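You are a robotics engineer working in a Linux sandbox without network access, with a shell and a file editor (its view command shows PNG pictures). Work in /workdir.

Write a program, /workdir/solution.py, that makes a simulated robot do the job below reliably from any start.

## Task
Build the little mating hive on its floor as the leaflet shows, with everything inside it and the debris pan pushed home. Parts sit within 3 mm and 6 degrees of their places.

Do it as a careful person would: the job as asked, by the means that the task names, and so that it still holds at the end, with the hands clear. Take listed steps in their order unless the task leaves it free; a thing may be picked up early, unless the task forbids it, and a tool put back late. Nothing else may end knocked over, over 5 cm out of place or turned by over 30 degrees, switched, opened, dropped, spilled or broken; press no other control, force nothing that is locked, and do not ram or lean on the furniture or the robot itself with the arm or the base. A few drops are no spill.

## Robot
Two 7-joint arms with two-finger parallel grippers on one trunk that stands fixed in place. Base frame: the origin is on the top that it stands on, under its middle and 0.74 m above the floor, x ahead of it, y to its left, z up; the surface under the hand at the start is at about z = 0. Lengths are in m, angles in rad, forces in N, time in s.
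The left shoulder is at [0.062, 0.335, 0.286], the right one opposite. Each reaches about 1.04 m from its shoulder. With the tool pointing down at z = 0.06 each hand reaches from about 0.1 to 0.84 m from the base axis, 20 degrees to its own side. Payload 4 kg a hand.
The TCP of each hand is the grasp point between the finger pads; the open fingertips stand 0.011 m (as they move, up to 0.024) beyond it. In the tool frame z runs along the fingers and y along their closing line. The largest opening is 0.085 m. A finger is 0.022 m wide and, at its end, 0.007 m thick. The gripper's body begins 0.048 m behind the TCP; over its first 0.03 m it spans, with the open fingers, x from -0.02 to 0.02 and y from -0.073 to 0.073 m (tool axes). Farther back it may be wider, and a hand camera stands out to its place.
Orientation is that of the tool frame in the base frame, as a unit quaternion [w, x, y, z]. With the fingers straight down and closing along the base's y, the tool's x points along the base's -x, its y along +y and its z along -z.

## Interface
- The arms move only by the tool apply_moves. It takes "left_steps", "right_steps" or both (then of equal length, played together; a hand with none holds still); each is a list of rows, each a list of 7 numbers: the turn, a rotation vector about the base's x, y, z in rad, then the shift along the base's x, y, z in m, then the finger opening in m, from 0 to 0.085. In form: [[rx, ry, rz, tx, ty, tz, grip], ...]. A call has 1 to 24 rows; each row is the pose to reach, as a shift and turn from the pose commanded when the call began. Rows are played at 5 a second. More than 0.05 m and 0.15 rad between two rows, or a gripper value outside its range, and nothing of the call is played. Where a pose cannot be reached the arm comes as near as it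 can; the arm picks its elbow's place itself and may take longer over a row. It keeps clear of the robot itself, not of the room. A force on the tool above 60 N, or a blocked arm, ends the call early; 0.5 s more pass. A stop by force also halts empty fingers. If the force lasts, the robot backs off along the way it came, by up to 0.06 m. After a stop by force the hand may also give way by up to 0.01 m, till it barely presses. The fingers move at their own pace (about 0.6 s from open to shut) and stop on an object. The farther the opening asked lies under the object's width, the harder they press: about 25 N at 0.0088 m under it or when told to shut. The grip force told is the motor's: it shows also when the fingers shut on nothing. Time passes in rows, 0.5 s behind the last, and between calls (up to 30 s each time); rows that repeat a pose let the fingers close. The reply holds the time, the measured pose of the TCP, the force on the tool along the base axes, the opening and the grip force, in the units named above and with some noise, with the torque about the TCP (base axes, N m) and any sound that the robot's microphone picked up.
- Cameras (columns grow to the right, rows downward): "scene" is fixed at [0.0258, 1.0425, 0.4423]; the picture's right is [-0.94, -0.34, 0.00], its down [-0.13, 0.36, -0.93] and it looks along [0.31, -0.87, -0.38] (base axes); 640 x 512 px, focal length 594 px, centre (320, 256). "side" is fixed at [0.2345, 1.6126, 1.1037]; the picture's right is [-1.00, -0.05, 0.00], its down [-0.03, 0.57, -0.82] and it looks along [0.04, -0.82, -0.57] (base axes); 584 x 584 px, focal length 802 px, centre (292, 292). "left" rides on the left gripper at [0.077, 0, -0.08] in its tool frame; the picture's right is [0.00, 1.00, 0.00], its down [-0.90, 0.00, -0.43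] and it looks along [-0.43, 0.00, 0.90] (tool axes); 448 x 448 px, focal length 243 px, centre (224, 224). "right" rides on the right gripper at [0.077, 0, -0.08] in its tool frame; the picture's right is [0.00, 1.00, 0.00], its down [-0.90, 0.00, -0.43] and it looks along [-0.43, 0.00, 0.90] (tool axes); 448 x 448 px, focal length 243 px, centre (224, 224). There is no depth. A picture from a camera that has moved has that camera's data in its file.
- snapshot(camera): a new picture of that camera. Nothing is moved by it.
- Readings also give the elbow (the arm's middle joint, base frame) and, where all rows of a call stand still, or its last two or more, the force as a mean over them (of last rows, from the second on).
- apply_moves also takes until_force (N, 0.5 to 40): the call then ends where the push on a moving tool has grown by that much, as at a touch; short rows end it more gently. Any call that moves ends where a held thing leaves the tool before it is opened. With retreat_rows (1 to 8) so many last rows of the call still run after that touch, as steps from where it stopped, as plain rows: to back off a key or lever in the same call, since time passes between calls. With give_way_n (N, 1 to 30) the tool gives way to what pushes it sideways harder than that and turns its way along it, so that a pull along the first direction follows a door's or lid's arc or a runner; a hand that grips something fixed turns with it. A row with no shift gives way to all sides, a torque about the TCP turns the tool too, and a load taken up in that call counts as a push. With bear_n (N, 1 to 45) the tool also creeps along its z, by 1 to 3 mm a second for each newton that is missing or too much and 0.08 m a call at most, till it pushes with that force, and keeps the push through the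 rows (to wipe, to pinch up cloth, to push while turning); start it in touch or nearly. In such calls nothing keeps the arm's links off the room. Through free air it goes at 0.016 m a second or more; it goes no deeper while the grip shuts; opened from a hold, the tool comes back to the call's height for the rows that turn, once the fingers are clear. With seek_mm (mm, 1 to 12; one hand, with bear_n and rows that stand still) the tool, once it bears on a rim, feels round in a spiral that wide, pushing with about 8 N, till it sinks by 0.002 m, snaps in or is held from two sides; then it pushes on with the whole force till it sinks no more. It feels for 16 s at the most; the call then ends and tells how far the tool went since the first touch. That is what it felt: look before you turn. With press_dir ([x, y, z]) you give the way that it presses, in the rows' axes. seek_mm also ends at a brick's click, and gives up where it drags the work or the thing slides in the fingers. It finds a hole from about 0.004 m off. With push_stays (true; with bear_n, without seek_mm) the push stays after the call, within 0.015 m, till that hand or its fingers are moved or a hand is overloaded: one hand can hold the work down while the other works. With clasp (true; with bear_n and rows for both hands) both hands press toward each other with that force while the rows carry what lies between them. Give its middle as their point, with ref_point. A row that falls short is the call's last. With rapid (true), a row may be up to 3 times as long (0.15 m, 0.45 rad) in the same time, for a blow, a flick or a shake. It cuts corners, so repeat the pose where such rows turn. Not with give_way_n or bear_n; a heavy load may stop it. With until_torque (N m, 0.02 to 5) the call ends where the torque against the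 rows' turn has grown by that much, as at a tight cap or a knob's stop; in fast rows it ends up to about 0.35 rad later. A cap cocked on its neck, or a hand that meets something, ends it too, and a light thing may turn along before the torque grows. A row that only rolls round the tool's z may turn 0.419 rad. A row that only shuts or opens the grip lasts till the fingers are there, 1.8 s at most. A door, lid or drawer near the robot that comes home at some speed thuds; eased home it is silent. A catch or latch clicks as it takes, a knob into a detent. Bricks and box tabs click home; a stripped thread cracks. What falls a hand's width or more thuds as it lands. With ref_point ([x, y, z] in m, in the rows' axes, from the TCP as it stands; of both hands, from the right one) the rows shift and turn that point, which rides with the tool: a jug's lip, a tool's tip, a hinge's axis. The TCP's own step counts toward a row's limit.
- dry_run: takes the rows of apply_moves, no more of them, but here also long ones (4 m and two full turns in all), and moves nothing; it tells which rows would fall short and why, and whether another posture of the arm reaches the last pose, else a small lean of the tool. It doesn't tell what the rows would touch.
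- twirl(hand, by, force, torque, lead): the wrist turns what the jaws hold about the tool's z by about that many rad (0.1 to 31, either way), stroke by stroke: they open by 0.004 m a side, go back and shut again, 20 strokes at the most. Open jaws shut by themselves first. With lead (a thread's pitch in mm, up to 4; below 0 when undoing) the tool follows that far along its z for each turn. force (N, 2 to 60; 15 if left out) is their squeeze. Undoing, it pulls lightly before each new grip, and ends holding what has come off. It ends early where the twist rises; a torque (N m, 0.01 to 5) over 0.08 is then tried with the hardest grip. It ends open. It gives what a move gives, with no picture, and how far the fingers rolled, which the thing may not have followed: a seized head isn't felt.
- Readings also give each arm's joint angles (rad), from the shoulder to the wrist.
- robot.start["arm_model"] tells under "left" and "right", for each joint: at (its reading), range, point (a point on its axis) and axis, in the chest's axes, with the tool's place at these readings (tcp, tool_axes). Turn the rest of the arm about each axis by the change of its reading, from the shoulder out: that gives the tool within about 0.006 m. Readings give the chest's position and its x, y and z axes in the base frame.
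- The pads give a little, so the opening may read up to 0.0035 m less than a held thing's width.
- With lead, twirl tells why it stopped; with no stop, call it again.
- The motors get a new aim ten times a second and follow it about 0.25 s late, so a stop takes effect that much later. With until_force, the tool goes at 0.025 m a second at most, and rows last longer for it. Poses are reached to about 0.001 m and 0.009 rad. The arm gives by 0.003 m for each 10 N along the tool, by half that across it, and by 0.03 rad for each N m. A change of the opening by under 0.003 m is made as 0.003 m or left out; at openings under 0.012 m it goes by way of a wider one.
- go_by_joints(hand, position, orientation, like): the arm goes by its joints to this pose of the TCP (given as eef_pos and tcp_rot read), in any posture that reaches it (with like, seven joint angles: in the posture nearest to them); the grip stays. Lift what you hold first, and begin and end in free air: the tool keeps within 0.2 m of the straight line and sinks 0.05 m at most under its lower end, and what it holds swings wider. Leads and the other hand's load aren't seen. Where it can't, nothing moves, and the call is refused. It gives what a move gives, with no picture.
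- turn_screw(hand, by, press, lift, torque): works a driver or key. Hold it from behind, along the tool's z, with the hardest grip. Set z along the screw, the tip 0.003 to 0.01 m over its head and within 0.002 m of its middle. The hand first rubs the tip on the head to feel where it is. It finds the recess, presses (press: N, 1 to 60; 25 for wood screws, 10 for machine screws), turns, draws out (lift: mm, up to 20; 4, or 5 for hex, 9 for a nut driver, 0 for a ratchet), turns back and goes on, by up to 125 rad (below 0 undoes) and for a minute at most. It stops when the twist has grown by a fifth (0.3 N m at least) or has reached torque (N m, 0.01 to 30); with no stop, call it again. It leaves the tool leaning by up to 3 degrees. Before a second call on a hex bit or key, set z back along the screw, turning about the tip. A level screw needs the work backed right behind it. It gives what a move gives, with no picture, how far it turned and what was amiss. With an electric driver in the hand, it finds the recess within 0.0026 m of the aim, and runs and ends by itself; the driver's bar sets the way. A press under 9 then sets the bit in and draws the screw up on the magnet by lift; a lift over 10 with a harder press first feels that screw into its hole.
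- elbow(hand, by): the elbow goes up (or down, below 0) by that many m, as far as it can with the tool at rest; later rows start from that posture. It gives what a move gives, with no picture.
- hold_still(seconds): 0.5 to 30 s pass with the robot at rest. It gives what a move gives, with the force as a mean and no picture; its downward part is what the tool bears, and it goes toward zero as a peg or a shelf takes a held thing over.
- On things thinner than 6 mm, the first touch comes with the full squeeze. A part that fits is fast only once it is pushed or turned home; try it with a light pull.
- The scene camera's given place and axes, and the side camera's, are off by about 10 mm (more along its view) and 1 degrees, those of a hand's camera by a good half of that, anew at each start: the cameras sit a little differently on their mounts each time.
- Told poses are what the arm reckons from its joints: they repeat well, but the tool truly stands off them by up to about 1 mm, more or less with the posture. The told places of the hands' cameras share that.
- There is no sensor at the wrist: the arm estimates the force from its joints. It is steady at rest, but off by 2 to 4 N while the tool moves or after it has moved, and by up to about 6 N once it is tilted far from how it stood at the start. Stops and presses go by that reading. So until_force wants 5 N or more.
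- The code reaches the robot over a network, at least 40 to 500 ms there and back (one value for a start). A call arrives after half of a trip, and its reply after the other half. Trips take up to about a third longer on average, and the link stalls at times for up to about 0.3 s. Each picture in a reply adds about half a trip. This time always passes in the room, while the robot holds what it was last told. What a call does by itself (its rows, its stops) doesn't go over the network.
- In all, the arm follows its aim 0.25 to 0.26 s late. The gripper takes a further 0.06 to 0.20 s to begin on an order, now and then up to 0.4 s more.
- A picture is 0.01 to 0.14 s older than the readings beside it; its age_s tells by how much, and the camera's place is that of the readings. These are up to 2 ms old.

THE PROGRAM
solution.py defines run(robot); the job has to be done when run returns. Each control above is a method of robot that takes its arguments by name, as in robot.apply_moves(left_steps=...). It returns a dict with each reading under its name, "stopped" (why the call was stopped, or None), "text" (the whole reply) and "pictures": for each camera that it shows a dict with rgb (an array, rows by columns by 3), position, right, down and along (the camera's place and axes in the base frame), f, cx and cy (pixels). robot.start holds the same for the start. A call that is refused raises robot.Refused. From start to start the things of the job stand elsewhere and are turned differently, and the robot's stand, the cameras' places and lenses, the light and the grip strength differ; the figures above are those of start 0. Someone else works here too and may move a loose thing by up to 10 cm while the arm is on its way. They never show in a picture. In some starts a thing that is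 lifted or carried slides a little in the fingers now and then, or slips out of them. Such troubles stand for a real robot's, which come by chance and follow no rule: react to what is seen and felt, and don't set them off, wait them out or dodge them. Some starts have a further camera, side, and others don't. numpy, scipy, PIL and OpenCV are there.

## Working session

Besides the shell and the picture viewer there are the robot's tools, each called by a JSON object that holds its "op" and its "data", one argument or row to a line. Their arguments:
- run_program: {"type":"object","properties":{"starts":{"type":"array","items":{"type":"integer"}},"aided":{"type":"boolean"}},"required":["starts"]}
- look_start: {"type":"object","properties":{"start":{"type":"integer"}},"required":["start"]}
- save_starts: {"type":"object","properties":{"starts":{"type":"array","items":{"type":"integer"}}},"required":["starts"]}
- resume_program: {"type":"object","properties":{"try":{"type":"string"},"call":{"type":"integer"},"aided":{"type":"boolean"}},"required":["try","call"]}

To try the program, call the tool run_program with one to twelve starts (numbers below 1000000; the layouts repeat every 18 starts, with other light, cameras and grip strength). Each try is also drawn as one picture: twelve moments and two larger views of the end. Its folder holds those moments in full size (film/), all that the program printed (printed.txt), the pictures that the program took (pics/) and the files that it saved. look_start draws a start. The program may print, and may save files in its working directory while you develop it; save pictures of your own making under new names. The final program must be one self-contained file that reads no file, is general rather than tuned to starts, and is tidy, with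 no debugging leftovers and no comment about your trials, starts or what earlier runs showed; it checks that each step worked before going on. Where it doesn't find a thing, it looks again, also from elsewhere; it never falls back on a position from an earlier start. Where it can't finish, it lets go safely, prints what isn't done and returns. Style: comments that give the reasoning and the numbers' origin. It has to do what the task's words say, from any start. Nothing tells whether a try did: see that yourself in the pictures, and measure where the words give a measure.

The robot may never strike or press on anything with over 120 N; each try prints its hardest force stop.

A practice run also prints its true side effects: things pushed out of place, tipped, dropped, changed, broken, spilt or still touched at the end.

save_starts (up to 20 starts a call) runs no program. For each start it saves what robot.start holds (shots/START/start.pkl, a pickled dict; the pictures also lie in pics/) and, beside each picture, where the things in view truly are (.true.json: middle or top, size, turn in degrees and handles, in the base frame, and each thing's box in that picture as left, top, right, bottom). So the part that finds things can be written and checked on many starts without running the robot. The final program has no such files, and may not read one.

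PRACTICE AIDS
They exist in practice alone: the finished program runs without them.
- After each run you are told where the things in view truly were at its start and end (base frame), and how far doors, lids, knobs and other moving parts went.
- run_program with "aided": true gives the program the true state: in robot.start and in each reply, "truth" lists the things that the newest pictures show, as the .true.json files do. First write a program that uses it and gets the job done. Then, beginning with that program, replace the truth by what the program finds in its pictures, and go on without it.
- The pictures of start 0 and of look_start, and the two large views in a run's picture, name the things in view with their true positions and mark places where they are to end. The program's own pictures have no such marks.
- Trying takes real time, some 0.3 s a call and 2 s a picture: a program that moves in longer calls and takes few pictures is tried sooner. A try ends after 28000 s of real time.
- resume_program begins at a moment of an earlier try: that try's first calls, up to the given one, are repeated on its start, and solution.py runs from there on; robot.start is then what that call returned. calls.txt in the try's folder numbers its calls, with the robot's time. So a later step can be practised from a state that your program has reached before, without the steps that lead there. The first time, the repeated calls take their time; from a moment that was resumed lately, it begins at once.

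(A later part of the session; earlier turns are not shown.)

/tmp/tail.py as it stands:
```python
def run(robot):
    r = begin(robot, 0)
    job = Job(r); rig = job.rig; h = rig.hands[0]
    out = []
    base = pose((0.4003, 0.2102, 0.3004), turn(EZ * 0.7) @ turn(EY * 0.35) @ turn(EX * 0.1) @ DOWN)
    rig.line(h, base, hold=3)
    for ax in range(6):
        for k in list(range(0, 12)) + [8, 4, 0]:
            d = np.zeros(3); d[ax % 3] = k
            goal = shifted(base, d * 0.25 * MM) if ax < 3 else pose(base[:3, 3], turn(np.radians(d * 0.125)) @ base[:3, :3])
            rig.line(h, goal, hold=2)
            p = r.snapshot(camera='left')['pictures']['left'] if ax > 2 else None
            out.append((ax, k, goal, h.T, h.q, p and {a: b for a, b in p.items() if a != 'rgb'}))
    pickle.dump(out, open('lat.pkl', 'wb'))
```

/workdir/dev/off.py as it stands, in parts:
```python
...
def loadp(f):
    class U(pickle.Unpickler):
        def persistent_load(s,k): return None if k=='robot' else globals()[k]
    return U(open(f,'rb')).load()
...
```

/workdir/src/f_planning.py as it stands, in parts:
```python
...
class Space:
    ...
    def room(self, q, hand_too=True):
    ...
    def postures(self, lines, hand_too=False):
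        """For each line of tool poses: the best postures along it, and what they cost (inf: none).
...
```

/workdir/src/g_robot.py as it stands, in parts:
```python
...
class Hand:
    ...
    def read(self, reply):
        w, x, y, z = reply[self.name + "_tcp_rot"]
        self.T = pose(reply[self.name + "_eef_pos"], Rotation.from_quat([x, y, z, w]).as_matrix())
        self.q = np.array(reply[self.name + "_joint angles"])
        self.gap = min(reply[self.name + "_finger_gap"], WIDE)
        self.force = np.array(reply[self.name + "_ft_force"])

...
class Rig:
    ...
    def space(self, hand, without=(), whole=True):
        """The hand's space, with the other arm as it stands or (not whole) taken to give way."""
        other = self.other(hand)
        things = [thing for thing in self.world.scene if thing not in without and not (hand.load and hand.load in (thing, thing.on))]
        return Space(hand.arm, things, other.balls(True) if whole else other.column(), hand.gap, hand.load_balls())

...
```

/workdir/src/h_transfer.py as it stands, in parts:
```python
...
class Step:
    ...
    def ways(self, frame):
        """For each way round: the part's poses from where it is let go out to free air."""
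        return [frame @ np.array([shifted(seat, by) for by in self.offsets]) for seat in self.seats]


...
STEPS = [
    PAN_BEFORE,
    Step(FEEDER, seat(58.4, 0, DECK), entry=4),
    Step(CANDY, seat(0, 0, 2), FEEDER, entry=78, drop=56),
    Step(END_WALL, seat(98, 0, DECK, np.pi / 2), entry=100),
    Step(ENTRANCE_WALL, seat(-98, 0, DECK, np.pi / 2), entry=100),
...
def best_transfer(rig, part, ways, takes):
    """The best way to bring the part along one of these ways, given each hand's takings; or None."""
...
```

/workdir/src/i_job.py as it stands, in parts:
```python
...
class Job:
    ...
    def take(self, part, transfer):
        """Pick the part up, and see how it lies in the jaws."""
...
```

```bash
cd /workdir && sed -n 330,600p src/i_job.py; cat dev/hook.py dev/tail.py dev/kin.py
```

```text
    def insert(self, hand, step):
        """Bring the held part down into the step's seat and let go of it."""
        rig, part, host = self.rig, hand.load, self.host(step)
        plan = self.held_fit(hand, step)
        if plan is None:
            raise Trouble(f"the {part.name} can't be brought there as it is held")
        end, mouth, hover, *free = inverse(host.T) @ plan.way
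        planned, full = plan.way[0] @ inverse(part.at), (mouth - end)[2, 3]
        # A part that is to touch down is sent 1.5 mm too far.  The first 6 mm show whether it enters.
        deepest = full + 1.5 * MM * (step.drop == 0)
        first = min(deepest, 6 * MM)

        def tool(at, depth=0.0):
            return host.T @ shifted(at, -depth * EZ) @ inverse(part.at)

        def depth():
            """How far the highest of the leading corners has come past the mouth."""
            return (carry(mouth, step.corners) - carry(inverse(host.T) @ part.T, step.corners))[:, 2].min()

        def gauge(twice=False):
            views = self.pictures(hand)
            if twice and self.witness:
                self.call_witness(hand, carry(host.T @ hover, step.corners), plan.postures, anew=True)
                views += self.pictures(None)
            self.measure(views, part, host)

        self.witness = None
        rig.make_way(hand, plan.postures)
        rig.travel(hand, plan.postures[-1])
        if host is not GROUND:
            self.call_witness(hand, carry(host.T @ hover, step.corners), plan.postures)
        gauge()
        if np.any(np.greater(apart(tool(end), planned), (10 * MM, 0.12))):
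            raise Trouble(f"the way for the {part.name} has to be planned anew")
        try:
            for at in (*free[::-1], hover):
                if rig.line(hand, tool(at), until_force=8):
                    raise Trouble(f"the {part.name} met something on its way")
            for attempt in range(10 * (full > 0)):
                # The broad parts hide their seats from the holder's camera.
                gauge(twice=part.shape in (CROWN, ROOF) or attempt % 2)
                # The pictures may be off by a few tenths of a millimetre, which is all the
                # play that the grooves have: so further tries scatter ever more widely.
                scatter = self.dice.normal(0, 0.3 * MM * attempt ** 0.5, 3) * [1, 1, 0]
                rig.home_in(hand, tool(shifted(hover, scatter)), carry(part.at, step.corners), EZ)
                NOTE("lined up", attempt, inverse(host.T) @ part.T)
                stopped = rig.line(hand, shifted(hand.aim, -EZ * (first + (hover - mouth)[2, 3])), MM, until_force=6)
                # A part that lands on a rim may slide or turn in the jaws unfelt.
                gauge()
                NOTE("entered", bool(stopped), depth() * 1000, hand.force)
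                if depth() > min(full, first) - 2 * MM:
                    break
                rig.line(hand, tool(hover), 4 * MM)
            else:
                if full > 0:
                    raise Trouble(f"the {part.name} won't go in")
            for attempt in range(3 * (deepest > first or full == 0)):
                if depth() < full - 8 * MM:
                    rig.line(hand, tool(mouth, full - 4 * MM), until_force=10)
                if depth() > full - 8 * MM:
                    rig.line(hand, tool(mouth, deepest), MM, until_force=7)
                NOTE("seated", depth() * 1000, inverse(host.T) @ part.T, hand.force)
                if depth() < full - 2 * MM:
                    gauge()
                if depth() > full - 2 * MM or full == 0:
                    break
                rig.line(hand, tool(mouth, depth() - 3 * MM), 2 * MM)
            else:
                if deepest > first:
                    raise Trouble(f"the {part.name} sticks")
        except Trouble:
            for at in [hover] * int(depth() > -4 * MM) + free:
                rig.line(hand, tool(at))
            raise
        self.let_go(hand, plan.opening, None if host is GROUND or step is PAN_BEFORE else host.on or host)
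        # The part has sunk from where it was let go to its seat's level.
        part.T = level(part.T, host.T @ step.seat)

    # ---- The pan ----

    def pan_within(self, side, angle, nearest, farthest):
        """Whether the pan lies this well in line with its slot, with its nose between these depths in it."""
        at = inverse(self.floor.T) @ self.world.pan.T
        depth = at[1, 3] + PAN.most[1] - FLOOR.least[1]
        return abs(at[0, 3]) < side and abs(yaw_of(at)) < angle and nearest < depth < farthest

    def pan_started(self):
        return self.pan_within(5 * MM, 0.1, 4 * MM, 0.12)

    def start_pan(self):
        """Lift the pan from before its slot and put its nose in.

        The slot leaves 1 mm of play each way, and the loose floor gives way to a miss unfelt.
        Pictures tell heights no better than that, but a lift from the table is exact.
        """
        rig, pan, floor = self.rig, self.world.pan, self.floor
        inside = shifted(PAN_STARTED, EZ * PAN_LIFTS[self.pan_tries % len(PAN_LIFTS)])
        before, nose = shifted(inside, -14 * MM * EY), np.array([PAN.most * [side, 1, 0.2] for side in (1, -1)])
        transfer = best_transfer(rig, pan, [floor.T @ np.array([inside, before])], self.takes(pan))
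        if transfer is None:
            raise Trouble("no hand can bring the debris pan into its slot")
        self.grip(pan, transfer)
        hand, self.pan_tries = transfer.hand, self.pan_tries + 1
        try:
            self.call_witness(hand, carry(pan.T, nose), np.array([hand.q, *transfer.give.postures]))
            pan.T = level(pan.T)
            self.measure(self.pictures(hand), pan, floor, standing(3 * MM, 0.05))
            hand.take_over(pan)
            # The pads lay the knob flat against themselves, but leave it turned as it is.
            pan.at = pose(rotation=turn(np.cross(pan.at[:3, 2], unit(pan.at[:3, 2] * [1, 0, 1])))) @ pan.at
            hand.grasp = hand.grasp_as_it_is()
            NOTE("pan gripped", inverse(floor.T) @ pan.T)
            rig.line(hand, shifted(hand.aim, EZ * inside[2, 3]), 2 * MM)
            rig.home_in(hand, level(floor.T) @ before @ inverse(pan.at), carry(pan.at, nose), floor.T[:3, 1])
            NOTE("lined up", inverse(floor.T) @ pan.T)
            rig.line(hand, shifted(hand.aim, (floor.T @ (inside - before))[:3, 3]), 2 * MM, until_force=6)
            self.measure(self.pictures(hand), pan, floor)
            if not self.pan_started():
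                rig.line(hand, shifted(hand.aim, -8 * MM * floor.T[:3, 1]), 4 * MM)
                rig.line(hand, shifted(hand.aim, -EZ * inside[2, 3]), 2 * MM, until_force=6)
                raise Trouble("the debris pan missed its slot")
        finally:
            self.let_go(hand, transfer.give.opening, None)
            pan.T = level(pan.T)

    def push_home(self):
        """Push the pan by its knob to the back of the slot, where the floor gives way by a few mm; tells the hand."""
        rig, pan = self.rig, self.world.pan
        start = shifted(PAN_HOME, EY * ((inverse(self.floor.T) @ pan.T - PAN_HOME)[1, 3] - 3 * MM))
        places = np.array([PAN_HOME, start, shifted(start, 0.06 * EZ)])
        options = [(plan, grasp, hand) for hand in rig.hands
                   for grasp, plan in fits(rig, hand, pan, self.floor.T @ places, PUSHES, [(0, 0)]).items()]
        if not options:
            raise Trouble("no hand reaches the debris pan's knob")
        plan, grasp, hand = min(options, key=lambda option: option[0].cost + np.linalg.norm((option[0].postures[-1] - option[2].q) * LEVERS))
        NOTE("PUSH", hand.name, grasp.tool[:3, 3] * 1000, plan.cost)
        expected, self.witness = pan.T, None if self.witness is hand else self.witness
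        rig.make_way(hand, plan.postures)
        rig.travel(hand, plan.postures[-1])
        self.seen_near(self.pictures(hand), pan, self.floor)
        if not self.pan_started() or math.dist(pan.T[:2, 3], expected[:2, 3]) > 4 * MM:
            raise Trouble("the debris pan isn't where it was let go")
        rig.jaws(hand, grasp.width)
        home, behind, _ = self.floor.T @ places @ grasp.tool
        inward = self.floor.T[:3, 1]
        try:
            if rig.line(hand, behind, until_force=7):
                raise Trouble("the hand met something on its way to the debris pan")
            rig.line(hand, shifted(home, 7 * MM * inward), 3 * MM, until_force=12)
            pan.on, pan.at = self.floor, PAN_HOME
            rig.line(hand, shifted(hand.aim, -10 * MM * inward))
        finally:
            rig.line(hand, shifted(hand.aim, 0.08 * EZ))
            rig.jaws(hand, WIDE)
        return hand

    def place_pan(self, step):
        if self.holder() or not self.pan_within(8 * MM, 0.15, -0.03, 0.12):
            self.locate(*self.deliver(step))
        if not self.pan_started():
            self.start_pan()
        self.check(self.push_home(), self.world.pan, self.floor, [PAN_HOME])

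    # ---- Checking ----

    def seen_near(self, views, part, host):
        """Measure a part that has been let go; if it doesn't show where it should, it has to be looked for."""
        found = self.measure(views, part, host)
        if found.length > 60 and found.score < 0.35:
            part.fix_to(None)
            self.world.forget(part)
            raise Trouble(f"the {part.name} isn't where it was let go")

    def check(self, hand, part, host, seats):
        """See that the part, just let go, lies in one of these seats on the host."""
        self.seen_near(self.pictures(hand), part, host)
        distance, angle = min((apart(inverse(host.T) @ part.T, seat) for seat in seats), key=lambda found: found[1])
        NOTE("CHECK", part.name, distance * 1000, np.degrees(angle))
        # The job allows 3 mm and 6 degrees.  The candy has only to lie in the feeder.
        if part.shape is not CANDY and (distance > 2.7 * MM or angle > 0.08 and part.shape is not CELL):
            raise Trouble(f"the {part.name} sits {distance / MM:.1f} mm and {math.degrees(angle):.0f} degrees off its place")
        self.built.append(part)

    # ---- The whole ----

    def holder(self):
        return next((hand for hand in self.rig.hands if hand.load), None)

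    def detour(self, part, takes, step):
        """A free place on the table from which the part can go on to the step's seat, with the transfer there."""
        rig, best, least = self.rig, (None, None), np.inf
        others = [thing for thing in self.world.scene if thing is not part and thing.on is not part]
        poses, costs = free_places(rig, part, part.shape.balls[:30], others, 0.05, 8)
        for spot in spread_out(poses, costs, 12):
            first = best_transfer(rig, part, self.ways(set_down(part, spot)), takes)
            second = first and best_transfer(rig, part, self.ways(step), self.takes(part, spot))
            if second and first.cost + second.cost < least:
                best, least = (set_down(part, spot), first), first.cost + second.cost
        return best

    def fetch(self, step):
        """Take a part that can go into the step's seat; tells the hand."""
        # One that sits badly in the hive comes before its spare twins.
        parts = self.unplaced(step.shape)
        parts = [part for part in parts if part.on is self.floor] or parts
        takes = {part: self.takes(part) for part in parts}
        options = [(best_transfer(self.rig, part, self.ways(step), takes[part]), part) for part in parts]
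        transfer, part = min(options, key=lambda option: option[0].cost if option[0] else np.inf)
        if part.shape in STABLE and (transfer is None or transfer.cost > 12):
            transfer = self.detour(part, takes[part], step)[1] or transfer
        if transfer is None:
            raise Trouble(f"no hand can bring the {part.name} to its place")
        self.take(part, transfer)
        return transfer.hand

    def put_aside(self, hand, step):
        """Set the held part where it can be taken afresh for the step."""
        part, aside = hand.load, None
        if part.shape in STABLE:
            aside = self.detour(part, {hand: {hand.grasp_as_it_is(): Fit(None, hand.q[None], 0, 0)}}, step)[0]
        if not (aside or self.origin):
            raise Trouble(f"there is nowhere to put the {part.name}")
        self.insert(hand, aside or self.origin)
        self.locate(hand, part)

    def persist(self, action, *arguments):
        """Try a step again after each trouble, up to TRIES times."""
        for _ in range(TRIES):
            try:
                self.recover()
                return action(*arguments)
            except Trouble as trouble:
                last = trouble
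                NOTE("TROUBLE", trouble)
        raise last

    def recover(self):
        """Look for what has been lost from the jaws or from sight."""
        world, hand = self.world, self.holder()
        if hand and not hand.holds():
            world.forget(hand.load)
            hand.hand_over(None)
        lost = [thing for thing in world.things if thing.on is None and thing not in world.scene and thing is not world.stand]
        if lost:
            self.search(lost, [], near=(lost[0].middle(), 0.25))

    def deliver(self, step):
        """Bring a part to the step's seat; tells the hand and the part."""
        hand = self.holder() or self.fetch(step)
        part = hand.load
        if self.held_fit(hand, step) is None:
            self.put_aside(hand, step)
            raise Trouble(f"the {part.name} has to be taken afresh")
        self.insert(hand, step)
        return hand, part

    def move_floor(self, site):
        self.locate(*self.deliver(set_down(self.floor, site)))

    def place(self, step):
        self.check(*self.deliver(step), self.host(step), step.seats)

# ======== development hooks (not part of the final program) ========
import pickle, time, os, sys, io, traceback
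np.set_printoptions(precision=4, suppress=True, linewidth=200)
_F = None
def NOTE(*a):
    def f(x):
        if isinstance(x, np.ndarray) and x.shape == (4, 4): return '<%.1f %.1f %.1f yaw %.2f tilt %.2f>' % (*(x[:3, 3] * 1000), np.degrees(yaw_of(x)), np.degrees(np.arccos(min(1, abs(x[2, 2])))))
        if isinstance(x, (float, np.floating)): return '%.3g' % x
        return str(x)
    if _F: _F.write('[%d] ' % _R.n + ' '.join(f(x) for x in a) + '\n'); _F.flush()
class Rec:
    def __init__(s, r, n=0):
        s.r = r; s.start = r.start; s.Refused = r.Refused; s.n = n; s.truth = {}; s.f = open('rec.pkl', 'wb')
        s.dump(('start', {}, {k: v for k, v in r.start.items() if k != 'pictures'}))
    def dump(s, x):
        if s.f: pickle.dump(x, s.f); s.f.flush()
    def __getattr__(s, name):
        def call(**kw):
            s.n += 1
            try: rep = getattr(s.r, name)(**kw)
            except s.Refused as e:
                s.n -= 1; NOTE('REFUSED', name, e, kw if name == 'go_by_joints' else ''); raise
            s.dump((name, kw, {**rep, 'pictures': {c: {k: v for k, v in p.items() if k != 'rgb'} for c, p in rep.get('pictures', {}).items()}}))
            if rep.get('stopped'): NOTE('stopped', name, rep['stopped'])
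            if 'truth' in rep: s.truth = rep['truth']
            s.last = rep
            return rep
        return call
_SHAPES = {k: v for k, v in list(globals().items()) if isinstance(v, Shape)}
def save_job(job, name):
    class P(pickle.Pickler):
        def persistent_id(s, o):
            if isinstance(o, Rec): return 'robot'
            if isinstance(o, Shape):
                for k, v in _SHAPES.items():
                    if v is o: return k
            if isinstance(o, type) and globals().get(o.__name__) is o: return o.__name__
    with open(name, 'wb') as f: P(f).dump(job)
def load_job(name, robot):
    class U(pickle.Unpickler):
        def persistent_load(s, k): return robot if k == 'robot' else globals()[k]
    return U(open(name, 'rb')).load()
def checkpoint(job, tag):
    NOTE('CHECKPOINT', tag, 'cpu %.0f' % time.process_time(), 'wall %.0f' % (time.time() - _T0)); save_job(job, 'ck_%d.pkl' % _R.n)
def begin(robot, n=0):
    global _F, _R, _T0
    _F = open('notes.txt', 'w'); _R = Rec(robot, n); _T0 = time.time()
    return _R
def _wrap():
    m, p, l = Job.measure, Rig.picture, Job.locate
    def picture(s, hand):
        v = p(s, hand); v.n = _R.n; return v
    def measure(s, views, part, host=GROUND, *a):
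        if _F: save_job((s, [v.n for v in views], part, None if host is GROUND else host), 'm_%d.pkl' % _R.n)
        return m(s, views, part, host, *a)
    def locate(s, hand, part):
        if _F: save_job((s, [_R.n + 2], part, None), 'l_%d.pkl' % (_R.n + 2))
        return l(s, hand, part)
    Job.measure, Rig.picture, Job.locate = measure, picture, locate
_wrap()
def run(robot):
    cfg = eval(open('/workdir/dev/cfg.txt').read())
    resumed = robot.start.get('time_s', 0) > 0
    r = begin(robot, cfg['call'] if resumed else 0)
    try:
        if resumed:
            job = load_job('/workdir/runs/%s/ck_%d.pkl' % (cfg['try'], cfg['call']), r)
            for h in job.rig.hands: h.read(robot.start)
        else:
            job = Job(r); job.survey(); job.sited = False
            for t in job.world.scene: NOTE('is', t.name, t.T)
            for h in job.rig.hands: NOTE(h.name, h.camera.error * 1000)
            checkpoint(job, 'survey')
        if not job.sited:
            site = job.choose_site()
            if site is not None: job.persist(job.move_floor, site)
            job.sited = True; checkpoint(job, 'site')
        for step in STEPS[len(job.built):cfg.get('upto', 15)]:
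            job.pan_tries = getattr(job, 'pan_tries', 0); job.persist(job.place_pan if step.shape is PAN else job.place, step); checkpoint(job, 'after ' + job.built[-1].name)
        print('DONE', len(job.built))
    except Exception as e:
        NOTE(traceback.format_exc()); print('FAILED', e)
"""whole job on a kinematic robot with perfect knowledge: tests planning only"""
exec(open('/workdir/dev/off.py').read())
import traceback
V=len(sys.argv)>2
def NOTE(*a):
    if a[0] in('TROUBLE',) or (V and a[0] in ('TAKE','put down at')): print('   ',*['%.1f'%x if isinstance(x,float) else x for x in a if not (isinstance(x,np.ndarray) and x.ndim==2)],flush=True)
Job.locate=lambda s,h,p:None; Job.measure=lambda s,*a,**k:Support(1,1,1,999); Job.pictures=lambda s,h:[]
for L in eval(sys.argv[1]):
    W,_=true_world(L); r=KinRobot(pickle.load(open(f'/workdir/shots/{L}/start.pkl','rb'))); job=Job(r); job.world=job.rig.world=W; job.floor=W.floor; rig=job.rig
    for h in rig.hands:
        r.q[h.name]=h.arm.solve(pose((0.33,0.2*np.sign(h.arm.shoulder[1]),0.45),DOWN),0)[0][0]
    rig.call('hold_still',seconds=1)
    for h in rig.hands: h.aim=h.T
    Hand.holds=lambda s:True
    t0=time.time(); print('==',L,flush=True)
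    try:
        site=job.choose_site()
        if site is not None: job.persist(job.move_floor,site)
        for st in STEPS: job.persist(job.place_pan if st.shape is PAN else job.place,st)
        print('   done calls',r.n,'sim %.0f cpu %.0f'%(r.t,time.time()-t0),flush=True)
    except Trouble as e: print('   GAVE UP',e,flush=True); savep(job,f'/tmp/kin{L}.pkl')
    except Exception: traceback.print_exc()
```

```bash
cd /workdir && cat dev/off.py dev/mk.sh dev/s.sh dev/n.sh dev/sv.py dev/mo.py dev/tr.py; ls runs; df -h /workdir /tmp | head
```

```text
"""offline helpers on top of the src modules"""
import sys,glob,pickle,time,os
os.environ['OMP_NUM_THREADS']='1'
for f in sorted(glob.glob('/workdir/src/*.py')): exec(compile(open(f).read(),f,'exec'))
sys.path.insert(0,'/workdir/dev')
from layouts import things as true_things
np.set_printoptions(precision=4,suppress=True,linewidth=200)
SH={'hive floor':(FLOOR,(16.5,0)),'debris pan':(PAN,(0,13.5)),'notched side wall':(SIDE_WALL,(0,0)),'entrance wall':(ENTRANCE_WALL,(0,0)),'end wall':(END_WALL,(0,0)),'wax frame':(FRAME,(0,0)),'queen excluder':(EXCLUDER,(0,0)),'feeder':(FEEDER,(0,0)),'bee candy':(CANDY,(0,0)),'crown board':(CROWN,(0,0)),'queen cell':(CELL,(0,0)),'entrance block':(BLOCK,(0,0)),'hive roof':(ROOF,(0,0))}
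def from_truth(ts):
    out=[]
    for t in ts:
        sh,o=SH[t['name']]; z=t['foot_top_z'][0]
        out.append(Thing(t['name'],sh,flat(*t['centre'][:2],np.radians(t['yaw']),z)@pose((o[0]*MM,o[1]*MM,0))))
    return out
def overlay(v,scene,sc=2,box=None,mask=True,only=None):
    im=cv2.resize(v.rgb,None,fx=sc,fy=sc,interpolation=cv2.INTER_CUBIC); im=(255*(im/255.)**0.75).astype(np.uint8)
    if mask:
        m=cv2.resize((v.robot<9).astype(np.uint8),None,fx=sc,fy=sc,interpolation=cv2.INTER_NEAREST)
        im[(m-cv2.erode(m,np.ones((3,3))))>0]=(255,0,255)
    for t in (only or scene):
        e=v.edges_of(t,scene); p=v.pixels(carry(inverse(v.T)@t.T,e[:,:3]))
        for q in p: cv2.circle(im,tuple(int(round(x)) for x in (q+.5)*sc-.5),0 if sc<3 else 1,(0,255,255),-1)
    if box: im=im[box[1]*sc:box[3]*sc,box[0]*sc:box[2]*sc]
    return im
def save(ims,cols=2,name='/tmp/s.png'):
    h=max(i.shape[0] for i in ims); w=max(i.shape[1] for i in ims); rows=(len(ims)+cols-1)//cols
    W=np.zeros((rows*(h+4),cols*(w+4),3),np.uint8)
    for k,i in enumerate(ims): y,x=(k//cols)*(h+4),(k%cols)*(w+4); W[y:y+i.shape[0],x:x+i.shape[1]]=i
    cv2.imwrite(name,W[...,::-1])
def old_views(path,layout,cams=None):
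    st=pickle.load(open(f'/workdir/shots/{layout}/start.pkl','rb')); arms={h:Arm(st,h) for h in HANDS}
    cams=cams or {h:Camera() for h in HANDS}; out=[]
    for l in pickle.load(open(path,'rb')):
        balls=np.vstack([POLE_BALLS]+[arms[h].balls(np.array(l['last'][h+'_joint angles']),l['last'][h+'_finger_gap'])[0] for h in HANDS])
        v=View(l['pic'],cams[l['hand']],balls); v.tag=l['tag']; v.hand=l['hand']; v.truth=l.get('truth'); v.tool=pose(*l['pose']); out.append(v)
    return out,cams
def groups():
    wr=Thing('wall rack',WALL_RACK,np.eye(4)); fr=Thing('frame rack',FRAME_RACK,np.eye(4))
    return wr,fr
class FakeRobot:
    class Refused(Exception): pass
    def __init__(s,st): s.start=st
ROOMS={}
def true_world(L):
    W=World(); tr=from_truth(true_things(L)); used=[]
    for t in W.things:
        c=[x for x in tr if x.shape is t.shape and x not in used]
        if c and t.on is None: t.T=c[0].T
    W.wall_rack.T=[x for x in tr if x.shape is ENTRANCE_WALL][0].T@flat(0,.066,z=-.008)
    W.frame_rack.T=[x for x in tr if x.shape is EXCLUDER][0].T@flat(-.069,0,z=-.008)
    W.scene=[t for t in W.things if t not in (W.table,W.stand,W.room,W.leaflet)]
    if os.path.exists('/workdir/dev/rooms.pkl'):
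        r=pickle.load(open('/workdir/dev/rooms.pkl','rb')).get(L)
        if r is not None:
            W.room.T=r[0]; W.scene+=[W.room,W.leaflet]
            if r[1] is not None: W.stand.T=r[1]; W.scene.append(W.stand)
    return W,Rig(FakeRobot(pickle.load(open(f'/workdir/shots/{L}/start.pkl','rb'))),W)
class KinRobot:
    """kinematics only"""
    class Refused(Exception): pass
    def __init__(s,st):
        s.start=st; s.arms={h:Arm(st,h) for h in HANDS}; s.q={h:np.array(st[h+'_joint angles']) for h in HANDS}; s.gap={h:.085 for h in HANDS}; s.n=0; s.t=0; s.log=[]; s.width=lambda h:0
    def rep(s):
        r={'stopped':None}; s.n+=1
        for h in HANDS:
            T=s.arms[h].tool(s.q[h]); x,y,z,w=Rotation.from_matrix(T[:3,:3]).as_quat()
            r.update({h+'_eef_pos':T[:3,3].tolist(),h+'_tcp_rot':[w,x,y,z],h+'_joint angles':s.q[h].tolist(),h+'_finger_gap':s.gap[h],h+'_ft_force':[0,0,0],h+'_grasp_force':0})
        return r
    def hold_still(s,seconds): s.t+=seconds; return s.rep()
    def go_by_joints(s,hand,position,orientation,like):
        s.t+=abs(s.q[hand]-like).max()/0.33; s.q[hand]=np.array(like); return s.rep()
    def apply_moves(s,left_steps=None,right_steps=None,**kw):
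        for h,rows in zip(HANDS,(left_steps,right_steps)):
            if rows:
                T0=s.arms[h].tool(s.q[h]); s.t+=len(rows)/5+.5
                for r in rows:
                    g=pose(T0[:3,3]+r[3:6],turn(r[:3])@T0[:3,:3]); q,ok=s.arms[h].settle(s.q[h][None],g[None],10)
                    s.q[h]=q[0].clip(s.arms[h].low,s.arms[h].high); s.gap[h]=max(r[6],s.width(h))
        return s.rep()
def records(run):
    f=open(f'/workdir/runs/{run}/rec.pkl','rb'); out=[]
    while True:
        try: out.append(pickle.load(f))
        except EOFError: return out
def rec_views(run,cams=None):
    R=records(run); st=R[0][2]; arms={h:Arm(st,h) for h in HANDS}; cams=cams or {h:Camera() for h in HANDS}; out=[]; last=st
    files=[f for f in sorted(glob.glob(f'/workdir/runs/{run}/pics/*.png')) if '/000_' not in f]
    for n,(name,kw,rep) in enumerate(R):
        if name=='snapshot':
            h=kw['camera']
            balls=np.vstack([POLE_BALLS]+[arms[k].balls(np.array(last[k+'_joint angles']),min(.085,last[k+'_finger_gap']))[0] for k in HANDS])
            pic=dict(rep['pictures'][h]); pic['rgb']=cv2.imread(files[len(out)])[...,::-1].copy()
            v=View(pic,cams[h],balls); v.hand=h; v.n=n; v.truth=rep.get('truth'); out.append(v)
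            w,x,y,z=last[h+'_tcp_rot']; v.tool=pose(last[h+'_eef_pos'],Rotation.from_quat([x,y,z,w]).as_matrix())
        elif isinstance(rep,dict): last=rep
    return out,cams
def load_ck(run,n=None):
    fs=sorted(glob.glob(f'/workdir/runs/{run}/ck_*.pkl'),key=lambda f:int(f.split('_')[-1][:-4]))
    f=fs[-1] if n is None else f'/workdir/runs/{run}/ck_{n}.pkl'
    class U(pickle.Unpickler):
        def persistent_load(s,k): return None if k=='robot' else globals()[k]
    return U(open(f,'rb')).load()

import json
def pic_views(run,cams):
    out=[]
    for f in sorted(glob.glob(f'/workdir/runs/{run}/pics/*.png')):
        if '/000_' in f: continue
        p=json.load(open(f[:-3]+'json')); p['rgb']=cv2.imread(f)[...,::-1].copy(); h=f[:-4].split('_')[-1]
        T=pose(p['position'],np.array([p['right'],p['down'],p['along']]).T)@inverse(MOUNT)
        v=View(p,cams[h],placed(T,np.vstack([HAND_BALLS,finger_balls(.085)]))); v.hand=h; out.append(v)
    return out
def rectify(v,T,u,w,ur,wr,sc=16,gamma=.6,grid=5):
    """plane through T's origin spanned by local axes u,w; ranges in mm"""
    a=np.arange(ur[0],ur[1],1/sc); b=np.arange(wr[1],wr[0],-1/sc)
    P=(a[None,:,None]*np.array(u)+b[:,None,None]*np.array(w))*MM
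    im=look_up(v.rgb,v.pixels(carry(inverse(v.T)@T,P)),True).astype(float); im=(255*(im/np.percentile(im,97)).clip(0,1)**gamma).astype(np.uint8).copy()
    for x in range(int(np.ceil(ur[0])),ur[1]):
        p=int((x-ur[0])*sc); cv2.line(im,(p,0),(p,12 if x%grid==0 else 5),(0,255,255),1)
        if x%grid==0: cv2.putText(im,str(x),(p-8,24),0,.4,(0,255,255),1)
    for z in range(int(np.ceil(wr[0])),wr[1]):
        p=int((wr[1]-z)*sc); cv2.line(im,(0,p),(12 if z%grid==0 else 5,p),(0,255,255),1); cv2.line(im,(im.shape[1]-6,p),(im.shape[1],p),(0,255,255),1)
        if z%grid==0: cv2.putText(im,str(z),(14,p+4),0,.4,(0,255,255),1)
    return im
def first_call(run):
    return sum(1 for l in open(f'/workdir/runs/{run}/calls.txt') if l[0].isdigit())-(sum(isinstance(r[2],dict) for r in records(run))-1)
def loadp(f):
    class U(pickle.Unpickler):
        def persistent_load(s,k): return None if k=='robot' else globals()[k]
    return U(open(f,'rb')).load()
def moment(run,n,kind='m'):
    """job, views, part, host just before the measure at call n"""
    job,ns,part,host=loadp(f'/workdir/runs/{run}/{kind}_{n}.pkl'); cams={h.name:h.camera for h in job.rig.hands}
    R=records(run); n0=first_call(run); files=[f for f in sorted(glob.glob(f'/workdir/runs/{run}/pics/*.png')) if '/000_' not in f]
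    snaps=[i+n0 for i,r in enumerate(R) if r[0]=='snapshot']; files=files[-len(snaps):]; V=[]
    for k in ns:
        name,kw,rep=R[k-n0]; h=kw['camera']; last=R[k-n0-1][2]
        balls=np.vstack([POLE_BALLS]+[x.arm.balls(np.array(last[x.name+'_joint angles']),min(.085,last[x.name+'_finger_gap']))[0] for x in job.rig.hands])
        pic=dict(rep['pictures'][h]); pic['rgb']=cv2.imread(files[snaps.index(k)])[...,::-1].copy()
        v=View(pic,cams[h],balls); v.hand=h; v.n=k; v.truth=rep.get('truth'); V.append(v)
    return job,V,part,host or GROUND
def fmt(x):
    if isinstance(x,np.ndarray) and x.shape==(4,4): return '<%.1f %.1f %.1f r %.2f %.2f %.2f>'%(*(x[:3,3]*1000),*np.degrees(turn_of(x)))
    if isinstance(x,(float,np.floating)): return '%.3g'%x
    if isinstance(x,(tuple,list,np.ndarray)): return '['+' '.join(fmt(y) for y in x)+']'
    return str(x)
def show(*tags):
    globals()['NOTE']=lambda *a: print(' '.join(fmt(x) for x in a)) if a[0].strip() in tags else None
def around(v,scene,things,sc=4,half=80,at=None,**k):
    p=v.pixels(carry(inverse(v.T),things[0].middle() if at is None else at)).astype(int).clip(half,448-half)
    return overlay(v,scene,sc,box=(p[0]-half,p[1]-half,p[0]+half,p[1]+half),only=things,**k)

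def savep(job,name):
    shapes={k:v for k,v in globals().items() if isinstance(v,Shape)}
    class P(pickle.Pickler):
        def persistent_id(s,o):
            if isinstance(o,(KinRobot,FakeRobot)): return 'robot'
            if isinstance(o,Shape):
                for k,v in shapes.items():
                    if v is o: return k
            if isinstance(o,type) and globals().get(o.__name__) is o: return o.__name__
    with open(name,'wb') as f: P(f).dump(job)
def plan_view(job,extra=(),sc=700):
    """top view of the scene"""
    im=np.full((int(1.5*sc),int(1.8*sc),3),255,np.uint8); P=lambda p:(int((0.9-p[1])*sc),int((1.15-p[0])*sc))
    for t in job.world.scene+[job.world.table]:
        for p in carry(t.T,t.shape.edges[:,:3]): cv2.circle(im,P(p),0,(0,0,0))
        cv2.putText(im,t.name[:9],P(t.middle()),0,.35,(0,0,200))
    for h in job.rig.hands:
        for b in h.balls(True): cv2.circle(im,P(b),int(b[3]*sc),(200,0,0) if h.name=='left' else (0,150,0))
    for b in extra: cv2.circle(im,P(b),int(b[3]*sc),(200,0,200))
    return im
#!/bin/bash
# usage: mk.sh tail.py  -> solution.py = src + hooks + tail
cd /workdir; cat src/*.py dev/hook.py "$@" > solution.py; python3 -m py_compile solution.py && wc -l solution.py
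#!/bin/bash
# short notes: s.sh run [from] [to]
/workdir/dev/n.sh "$@" | grep -v "measure\|witness\|racked\|gap \|stopped apply" | cut -c1-170
#!/bin/bash
# usage: n.sh run [from-call] [to-call]
awk -v a=${2:-43} -v b=${3:-99999} '{n=substr($1,2)+0} n>=a && n<=b' /workdir/runs/$1/notes.txt | grep -v "confirm\|home_in\|^\[[0-9]*\] is " | sed 's/np.float64//g; s/np.int64//g; s/the commanded pose now.*//; s/the force on the tool changed by as much as was asked/force/' | python3 -c "
import sys,re
for l in sys.stdin: print(re.sub(r' +',' ',re.sub(r'(\d\.\d\d)\d+',r'\1',l.rstrip()))[:230])"
"""offline survey on recorded pictures: sv.py run ..."""
exec(open('/workdir/dev/off.py').read())
for run in sys.argv[1:]:
    L=int(run.split('start')[1]); t0=time.time()
    job=Job(FakeRobot(pickle.load(open(f'/workdir/shots/{L%18}/start.pkl','rb')))); W=job.world; cams={h.name:h.camera for h in job.rig.hands}
    if os.path.exists(f'/workdir/runs/{run}/rec.pkl'): V,_=rec_views(run,cams); V=[v for v in V if v.n<=int(min(int(f.split('_')[-1][:-4]) for f in glob.glob(f'/workdir/runs/{run}/ck_*.pkl')))]
    else: V=pic_views(run,cams)[:12]
    for h,c in cams.items(): c.learn_table([v for v in V[:8] if v.hand==h])
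    W.find(W.room,V[:8]); job.first_calibration(V[:8]); e1={h:c.error.copy() for h,c in cams.items()}; t1=time.time()
    for t in [W.room,W.floor,W.wall_rack,W.frame_rack,W.crown,W.pan,W.roof,W.feeder,W.candy,W.block,W.cell,W.stand]:
        if t not in W.scene: W.find(t,V[:-4])
    t2=time.time(); job.calibrate(V)
    print('==',run,len(V),'cpu %.0f %.0f %.0f'%(t1-t0,t2-t1,time.time()-t2),'missing',[t.name for t in W.things if t not in W.scene and t is not W.table])
    for h,c in cams.items(): print('  ',h,np.round(e1[h]*1000,1),np.round(c.error*1000,1),'slip rms',np.round(np.sqrt(np.mean([v.slip**2 for v in V if v.hand==h],0))*1000,1))
    print('   sup',[round(support([v],W.scene,[W.floor]).edges,2) for v in V])
    tr=from_truth(true_things(L%18)); o=''
    for t in W.scene:
        c=[x for x in tr if x.shape is t.shape]
        if c and t.on is None:
            x=min(c,key=lambda x:np.linalg.norm(x.middle()-t.middle())); o+=' %s %.1f,%.1f (%.2f)'%(t.name.split()[-1][:5],*((t.middle()-x.middle())[:2]*1000),W.confirm(t,V,False))
    print('  ',o,flush=True)
"""usage: mo.py run n [kind] [half] [scale]: redo the measure at call n, overlay"""
exec(open('/workdir/dev/off.py').read())
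show('measure','wide')
run,ims=sys.argv[1],[]
half=int(sys.argv[3]) if len(sys.argv)>3 else 70; sc=int(sys.argv[4]) if len(sys.argv)>4 else 4
for n in eval('['+sys.argv[2]+']'):
    job,V,part,host=moment(run,n); W=job.world
    try: job.measure(V,part,host)
    except Trouble as e: print(e)
    print('slips',[fmt(v.slip*1000) for v in V])
    ims+=[around(v,W.scene,[part]+([t for t in family(host.on or host,W.scene) if t is not part] if host is not GROUND else []),sc,half) for v in V]
save(ims,min(len(ims),3 if half*sc<300 else 2))
"""usage: tr.py run from to name : true pose of a part in the floor's frame, per call"""
exec(open('/workdir/dev/off.py').read())
run,a,b,name=sys.argv[1],int(sys.argv[2]),int(sys.argv[3]),sys.argv[4]
R=records(run); n0=int(open(f'/workdir/runs/{run}/notes.txt').readline().split(']')[0][1:]) if False else 0
tot=sum(1 for l in open(f'/workdir/runs/{run}/calls.txt') if l[0].isdigit()); n0=first_call(run)
last=None
for i,(n,kw,r) in enumerate(R):
    if a<=i+n0<=b and isinstance(r,dict) and 'truth' in r:
        ts=[t for t in r['truth'] if t['name']=='hive floor' or name in t['name']]; th=from_truth(ts)
        F=[x for x in th if x.shape is FLOOR]
        if not F: continue
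        F=F[0].T; o='floor %.1f %.1f %.0f'%(*F[:2,3]*1000,np.degrees(yaw_of(F)))
        for x,t in zip(th,ts):
            if x.shape is not FLOOR:
                M=inverse(F)@x.T
                if np.abs(M[:2,3]).max()<.2: o+=' | %.1f %.1f foot %.0f yaw %.0f tilt %s'%(*M[:3,3]*1000,np.degrees(yaw_of(M)),t['tilt'])
        if o!=last: print(i+n0,n[:8],o)
        last=o
002_start0
003_start0
004_start1
005_start0
005_start19
005_start9
006_start17
007_start17
008_start17
009_start18
009_start19
009_start20
009_start21
009_start22
009_start23
009_start24
009_start25
009_start26
010_start6
011_start1
011_start11
012_start1
012_start11
012_start3
013_start17
014_start17
015_start17
016_start17
017_start0
017_start1
017_start17
018_start1
018_start17
018_start4
019_start1
019_start17
019_start4
Filesystem      Size  Used Avail Use% Mounted on
/dev/vda        252G  2.9G   79G   4% /
/dev/vda        252G  2.9G   79G   4% /
```

View /tmp/s.png

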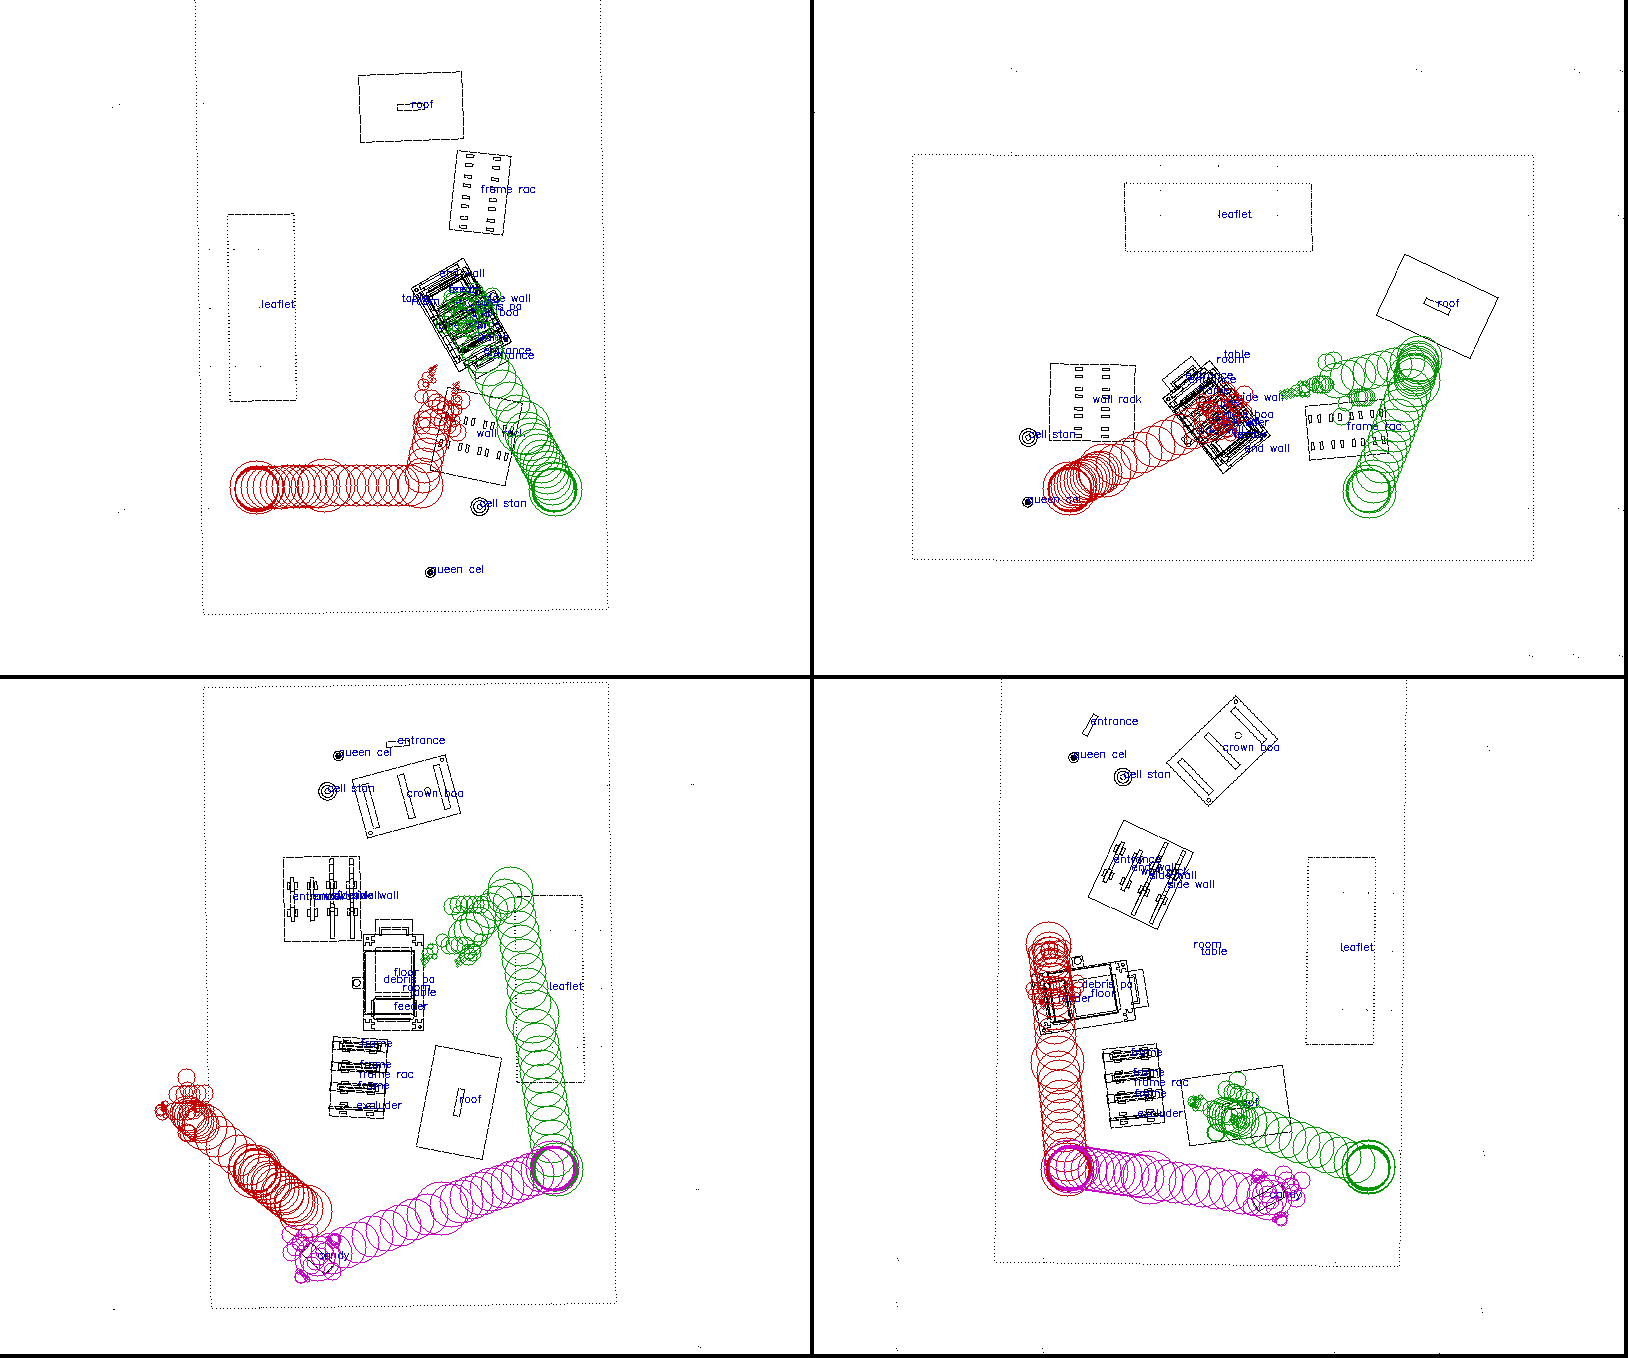

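View /workdir/start0/pics/000_side.png

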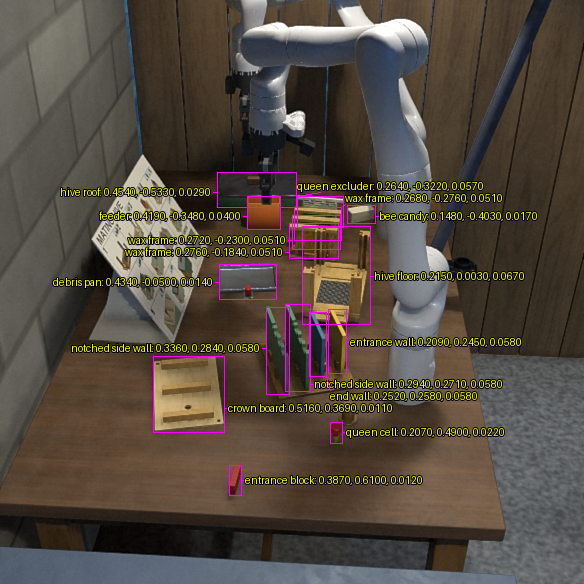

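```bash
cd /workdir && cat > /tmp/d1.py <<'E'
exec(open('/workdir/dev/off.py').read())
for L in (7,11):
    job=loadp(f'/tmp/kin{L}.pkl'); rig=job.rig; W=job.world
    part=W.candy; st=STEPS[2]
    takes=job.takes(part)
    for h in rig.hands:
        t=best_transfer(rig,part,job.ways(st),{h:takes[h]})
        print(L,h.name,'q',h.q,len(takes[h]),t and (t.cost,t.take.postures[-1]))
        sp=rig.space(h); print('   room now',sp.room(h.q[None]), t and sp.room(t.take.postures[-1:]))
        outward = np.sign(h.arm.shoulder[1]) * h.arm.signs[0]
        q = np.array([(outward * azimuth, lean, 0, 1.2 - lean, 0, 1.7, h.q[6].clip(-2.8, 2.8)) for azimuth in (0.9, 0.5, 1.4, 0, 2.0, -0.5, -1.2) for lean in (-0.35, -0.7, 0)])
        print('   park rooms',np.round(sp.room(q)*1000))
        t0=time.time(); sp.room(np.tile(h.q,(200,1))); print('   t',time.time()-t0)
    print(h.arm.low,h.arm.high)
E
python3 /tmp/d1.py
```

```text
7 left q [-0.9    -0.35    0.      1.55    0.      1.7     0.8658] 13 (np.float64(2.4724861221643444), array([ 2.537 , -0.0071,  0.0029,  2.2634,  0.0001,  0.8853, -0.2303]))
   room now [0.042] [0.0285]
   park rooms [ 42.  42.  42.  42.  -4.  42.  42.  42.  42.  42. -33.  42.  42.  42.  42.  42.   4.  42.  42.  42.  42.]
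   t 0.04373311996459961
7 right q [ 0.1499  0.9556  0.0003  1.0424 -0.6086  1.6812  0.1287] 19 (np.float64(0.6046498487397418), array([ 1.9301,  0.6781,  0.    ,  1.2365,  0.    ,  1.2271, -1.092 ]))
   room now [0.042] [0.042]
   park rooms [-50.   0. -60. -22. -10. -60. -60. -22. -60.  42. -42.  42. -60. -22. -60.  -9. -68.  42. -70. -70.  42.]
   t 0.025365591049194336
[-3.0543 -2.1991 -3.0543  0.0349 -3.0543 -2.042  -3.0543] [3.0543 2.1991 3.0543 2.5307 3.0543 2.042  3.0543]
11 left q [-0.1002  0.6054  0.0003  1.5408 -0.0235  1.4137 -0.048 ] 9 (np.float64(0.9746256015992392), array([ 1.7077,  0.432 ,  0.0004,  1.6747, -0.0002,  1.0349, -0.6251]))
   room now [0.042] [0.042]
   park rooms [ 42. -36.  42.   6. -70.  42.  42.  42.  42. -10. -70.  42.  42. -31.  -7.   9. -70.  42.   6.  39. -69.]
   t 0.027451515197753906
11 right q [ 1.2     0.      0.      1.2     0.      1.7    -1.6083] 1 None
   room now [0.0007] None
   park rooms [-60. -33. -60. -56. -70. -60. -60. -37. -55. -22. -70. -22. -60. -33. -55. -70. -70.  -2. -70. -70.   1.]
   t 0.02210235595703125
[-3.0543 -2.1991 -3.0543  0.0349 -3.0543 -2.042  -3.0543] [3.0543 2.1991 3.0543 2.5307 3.0543 2.042  3.0543]
```

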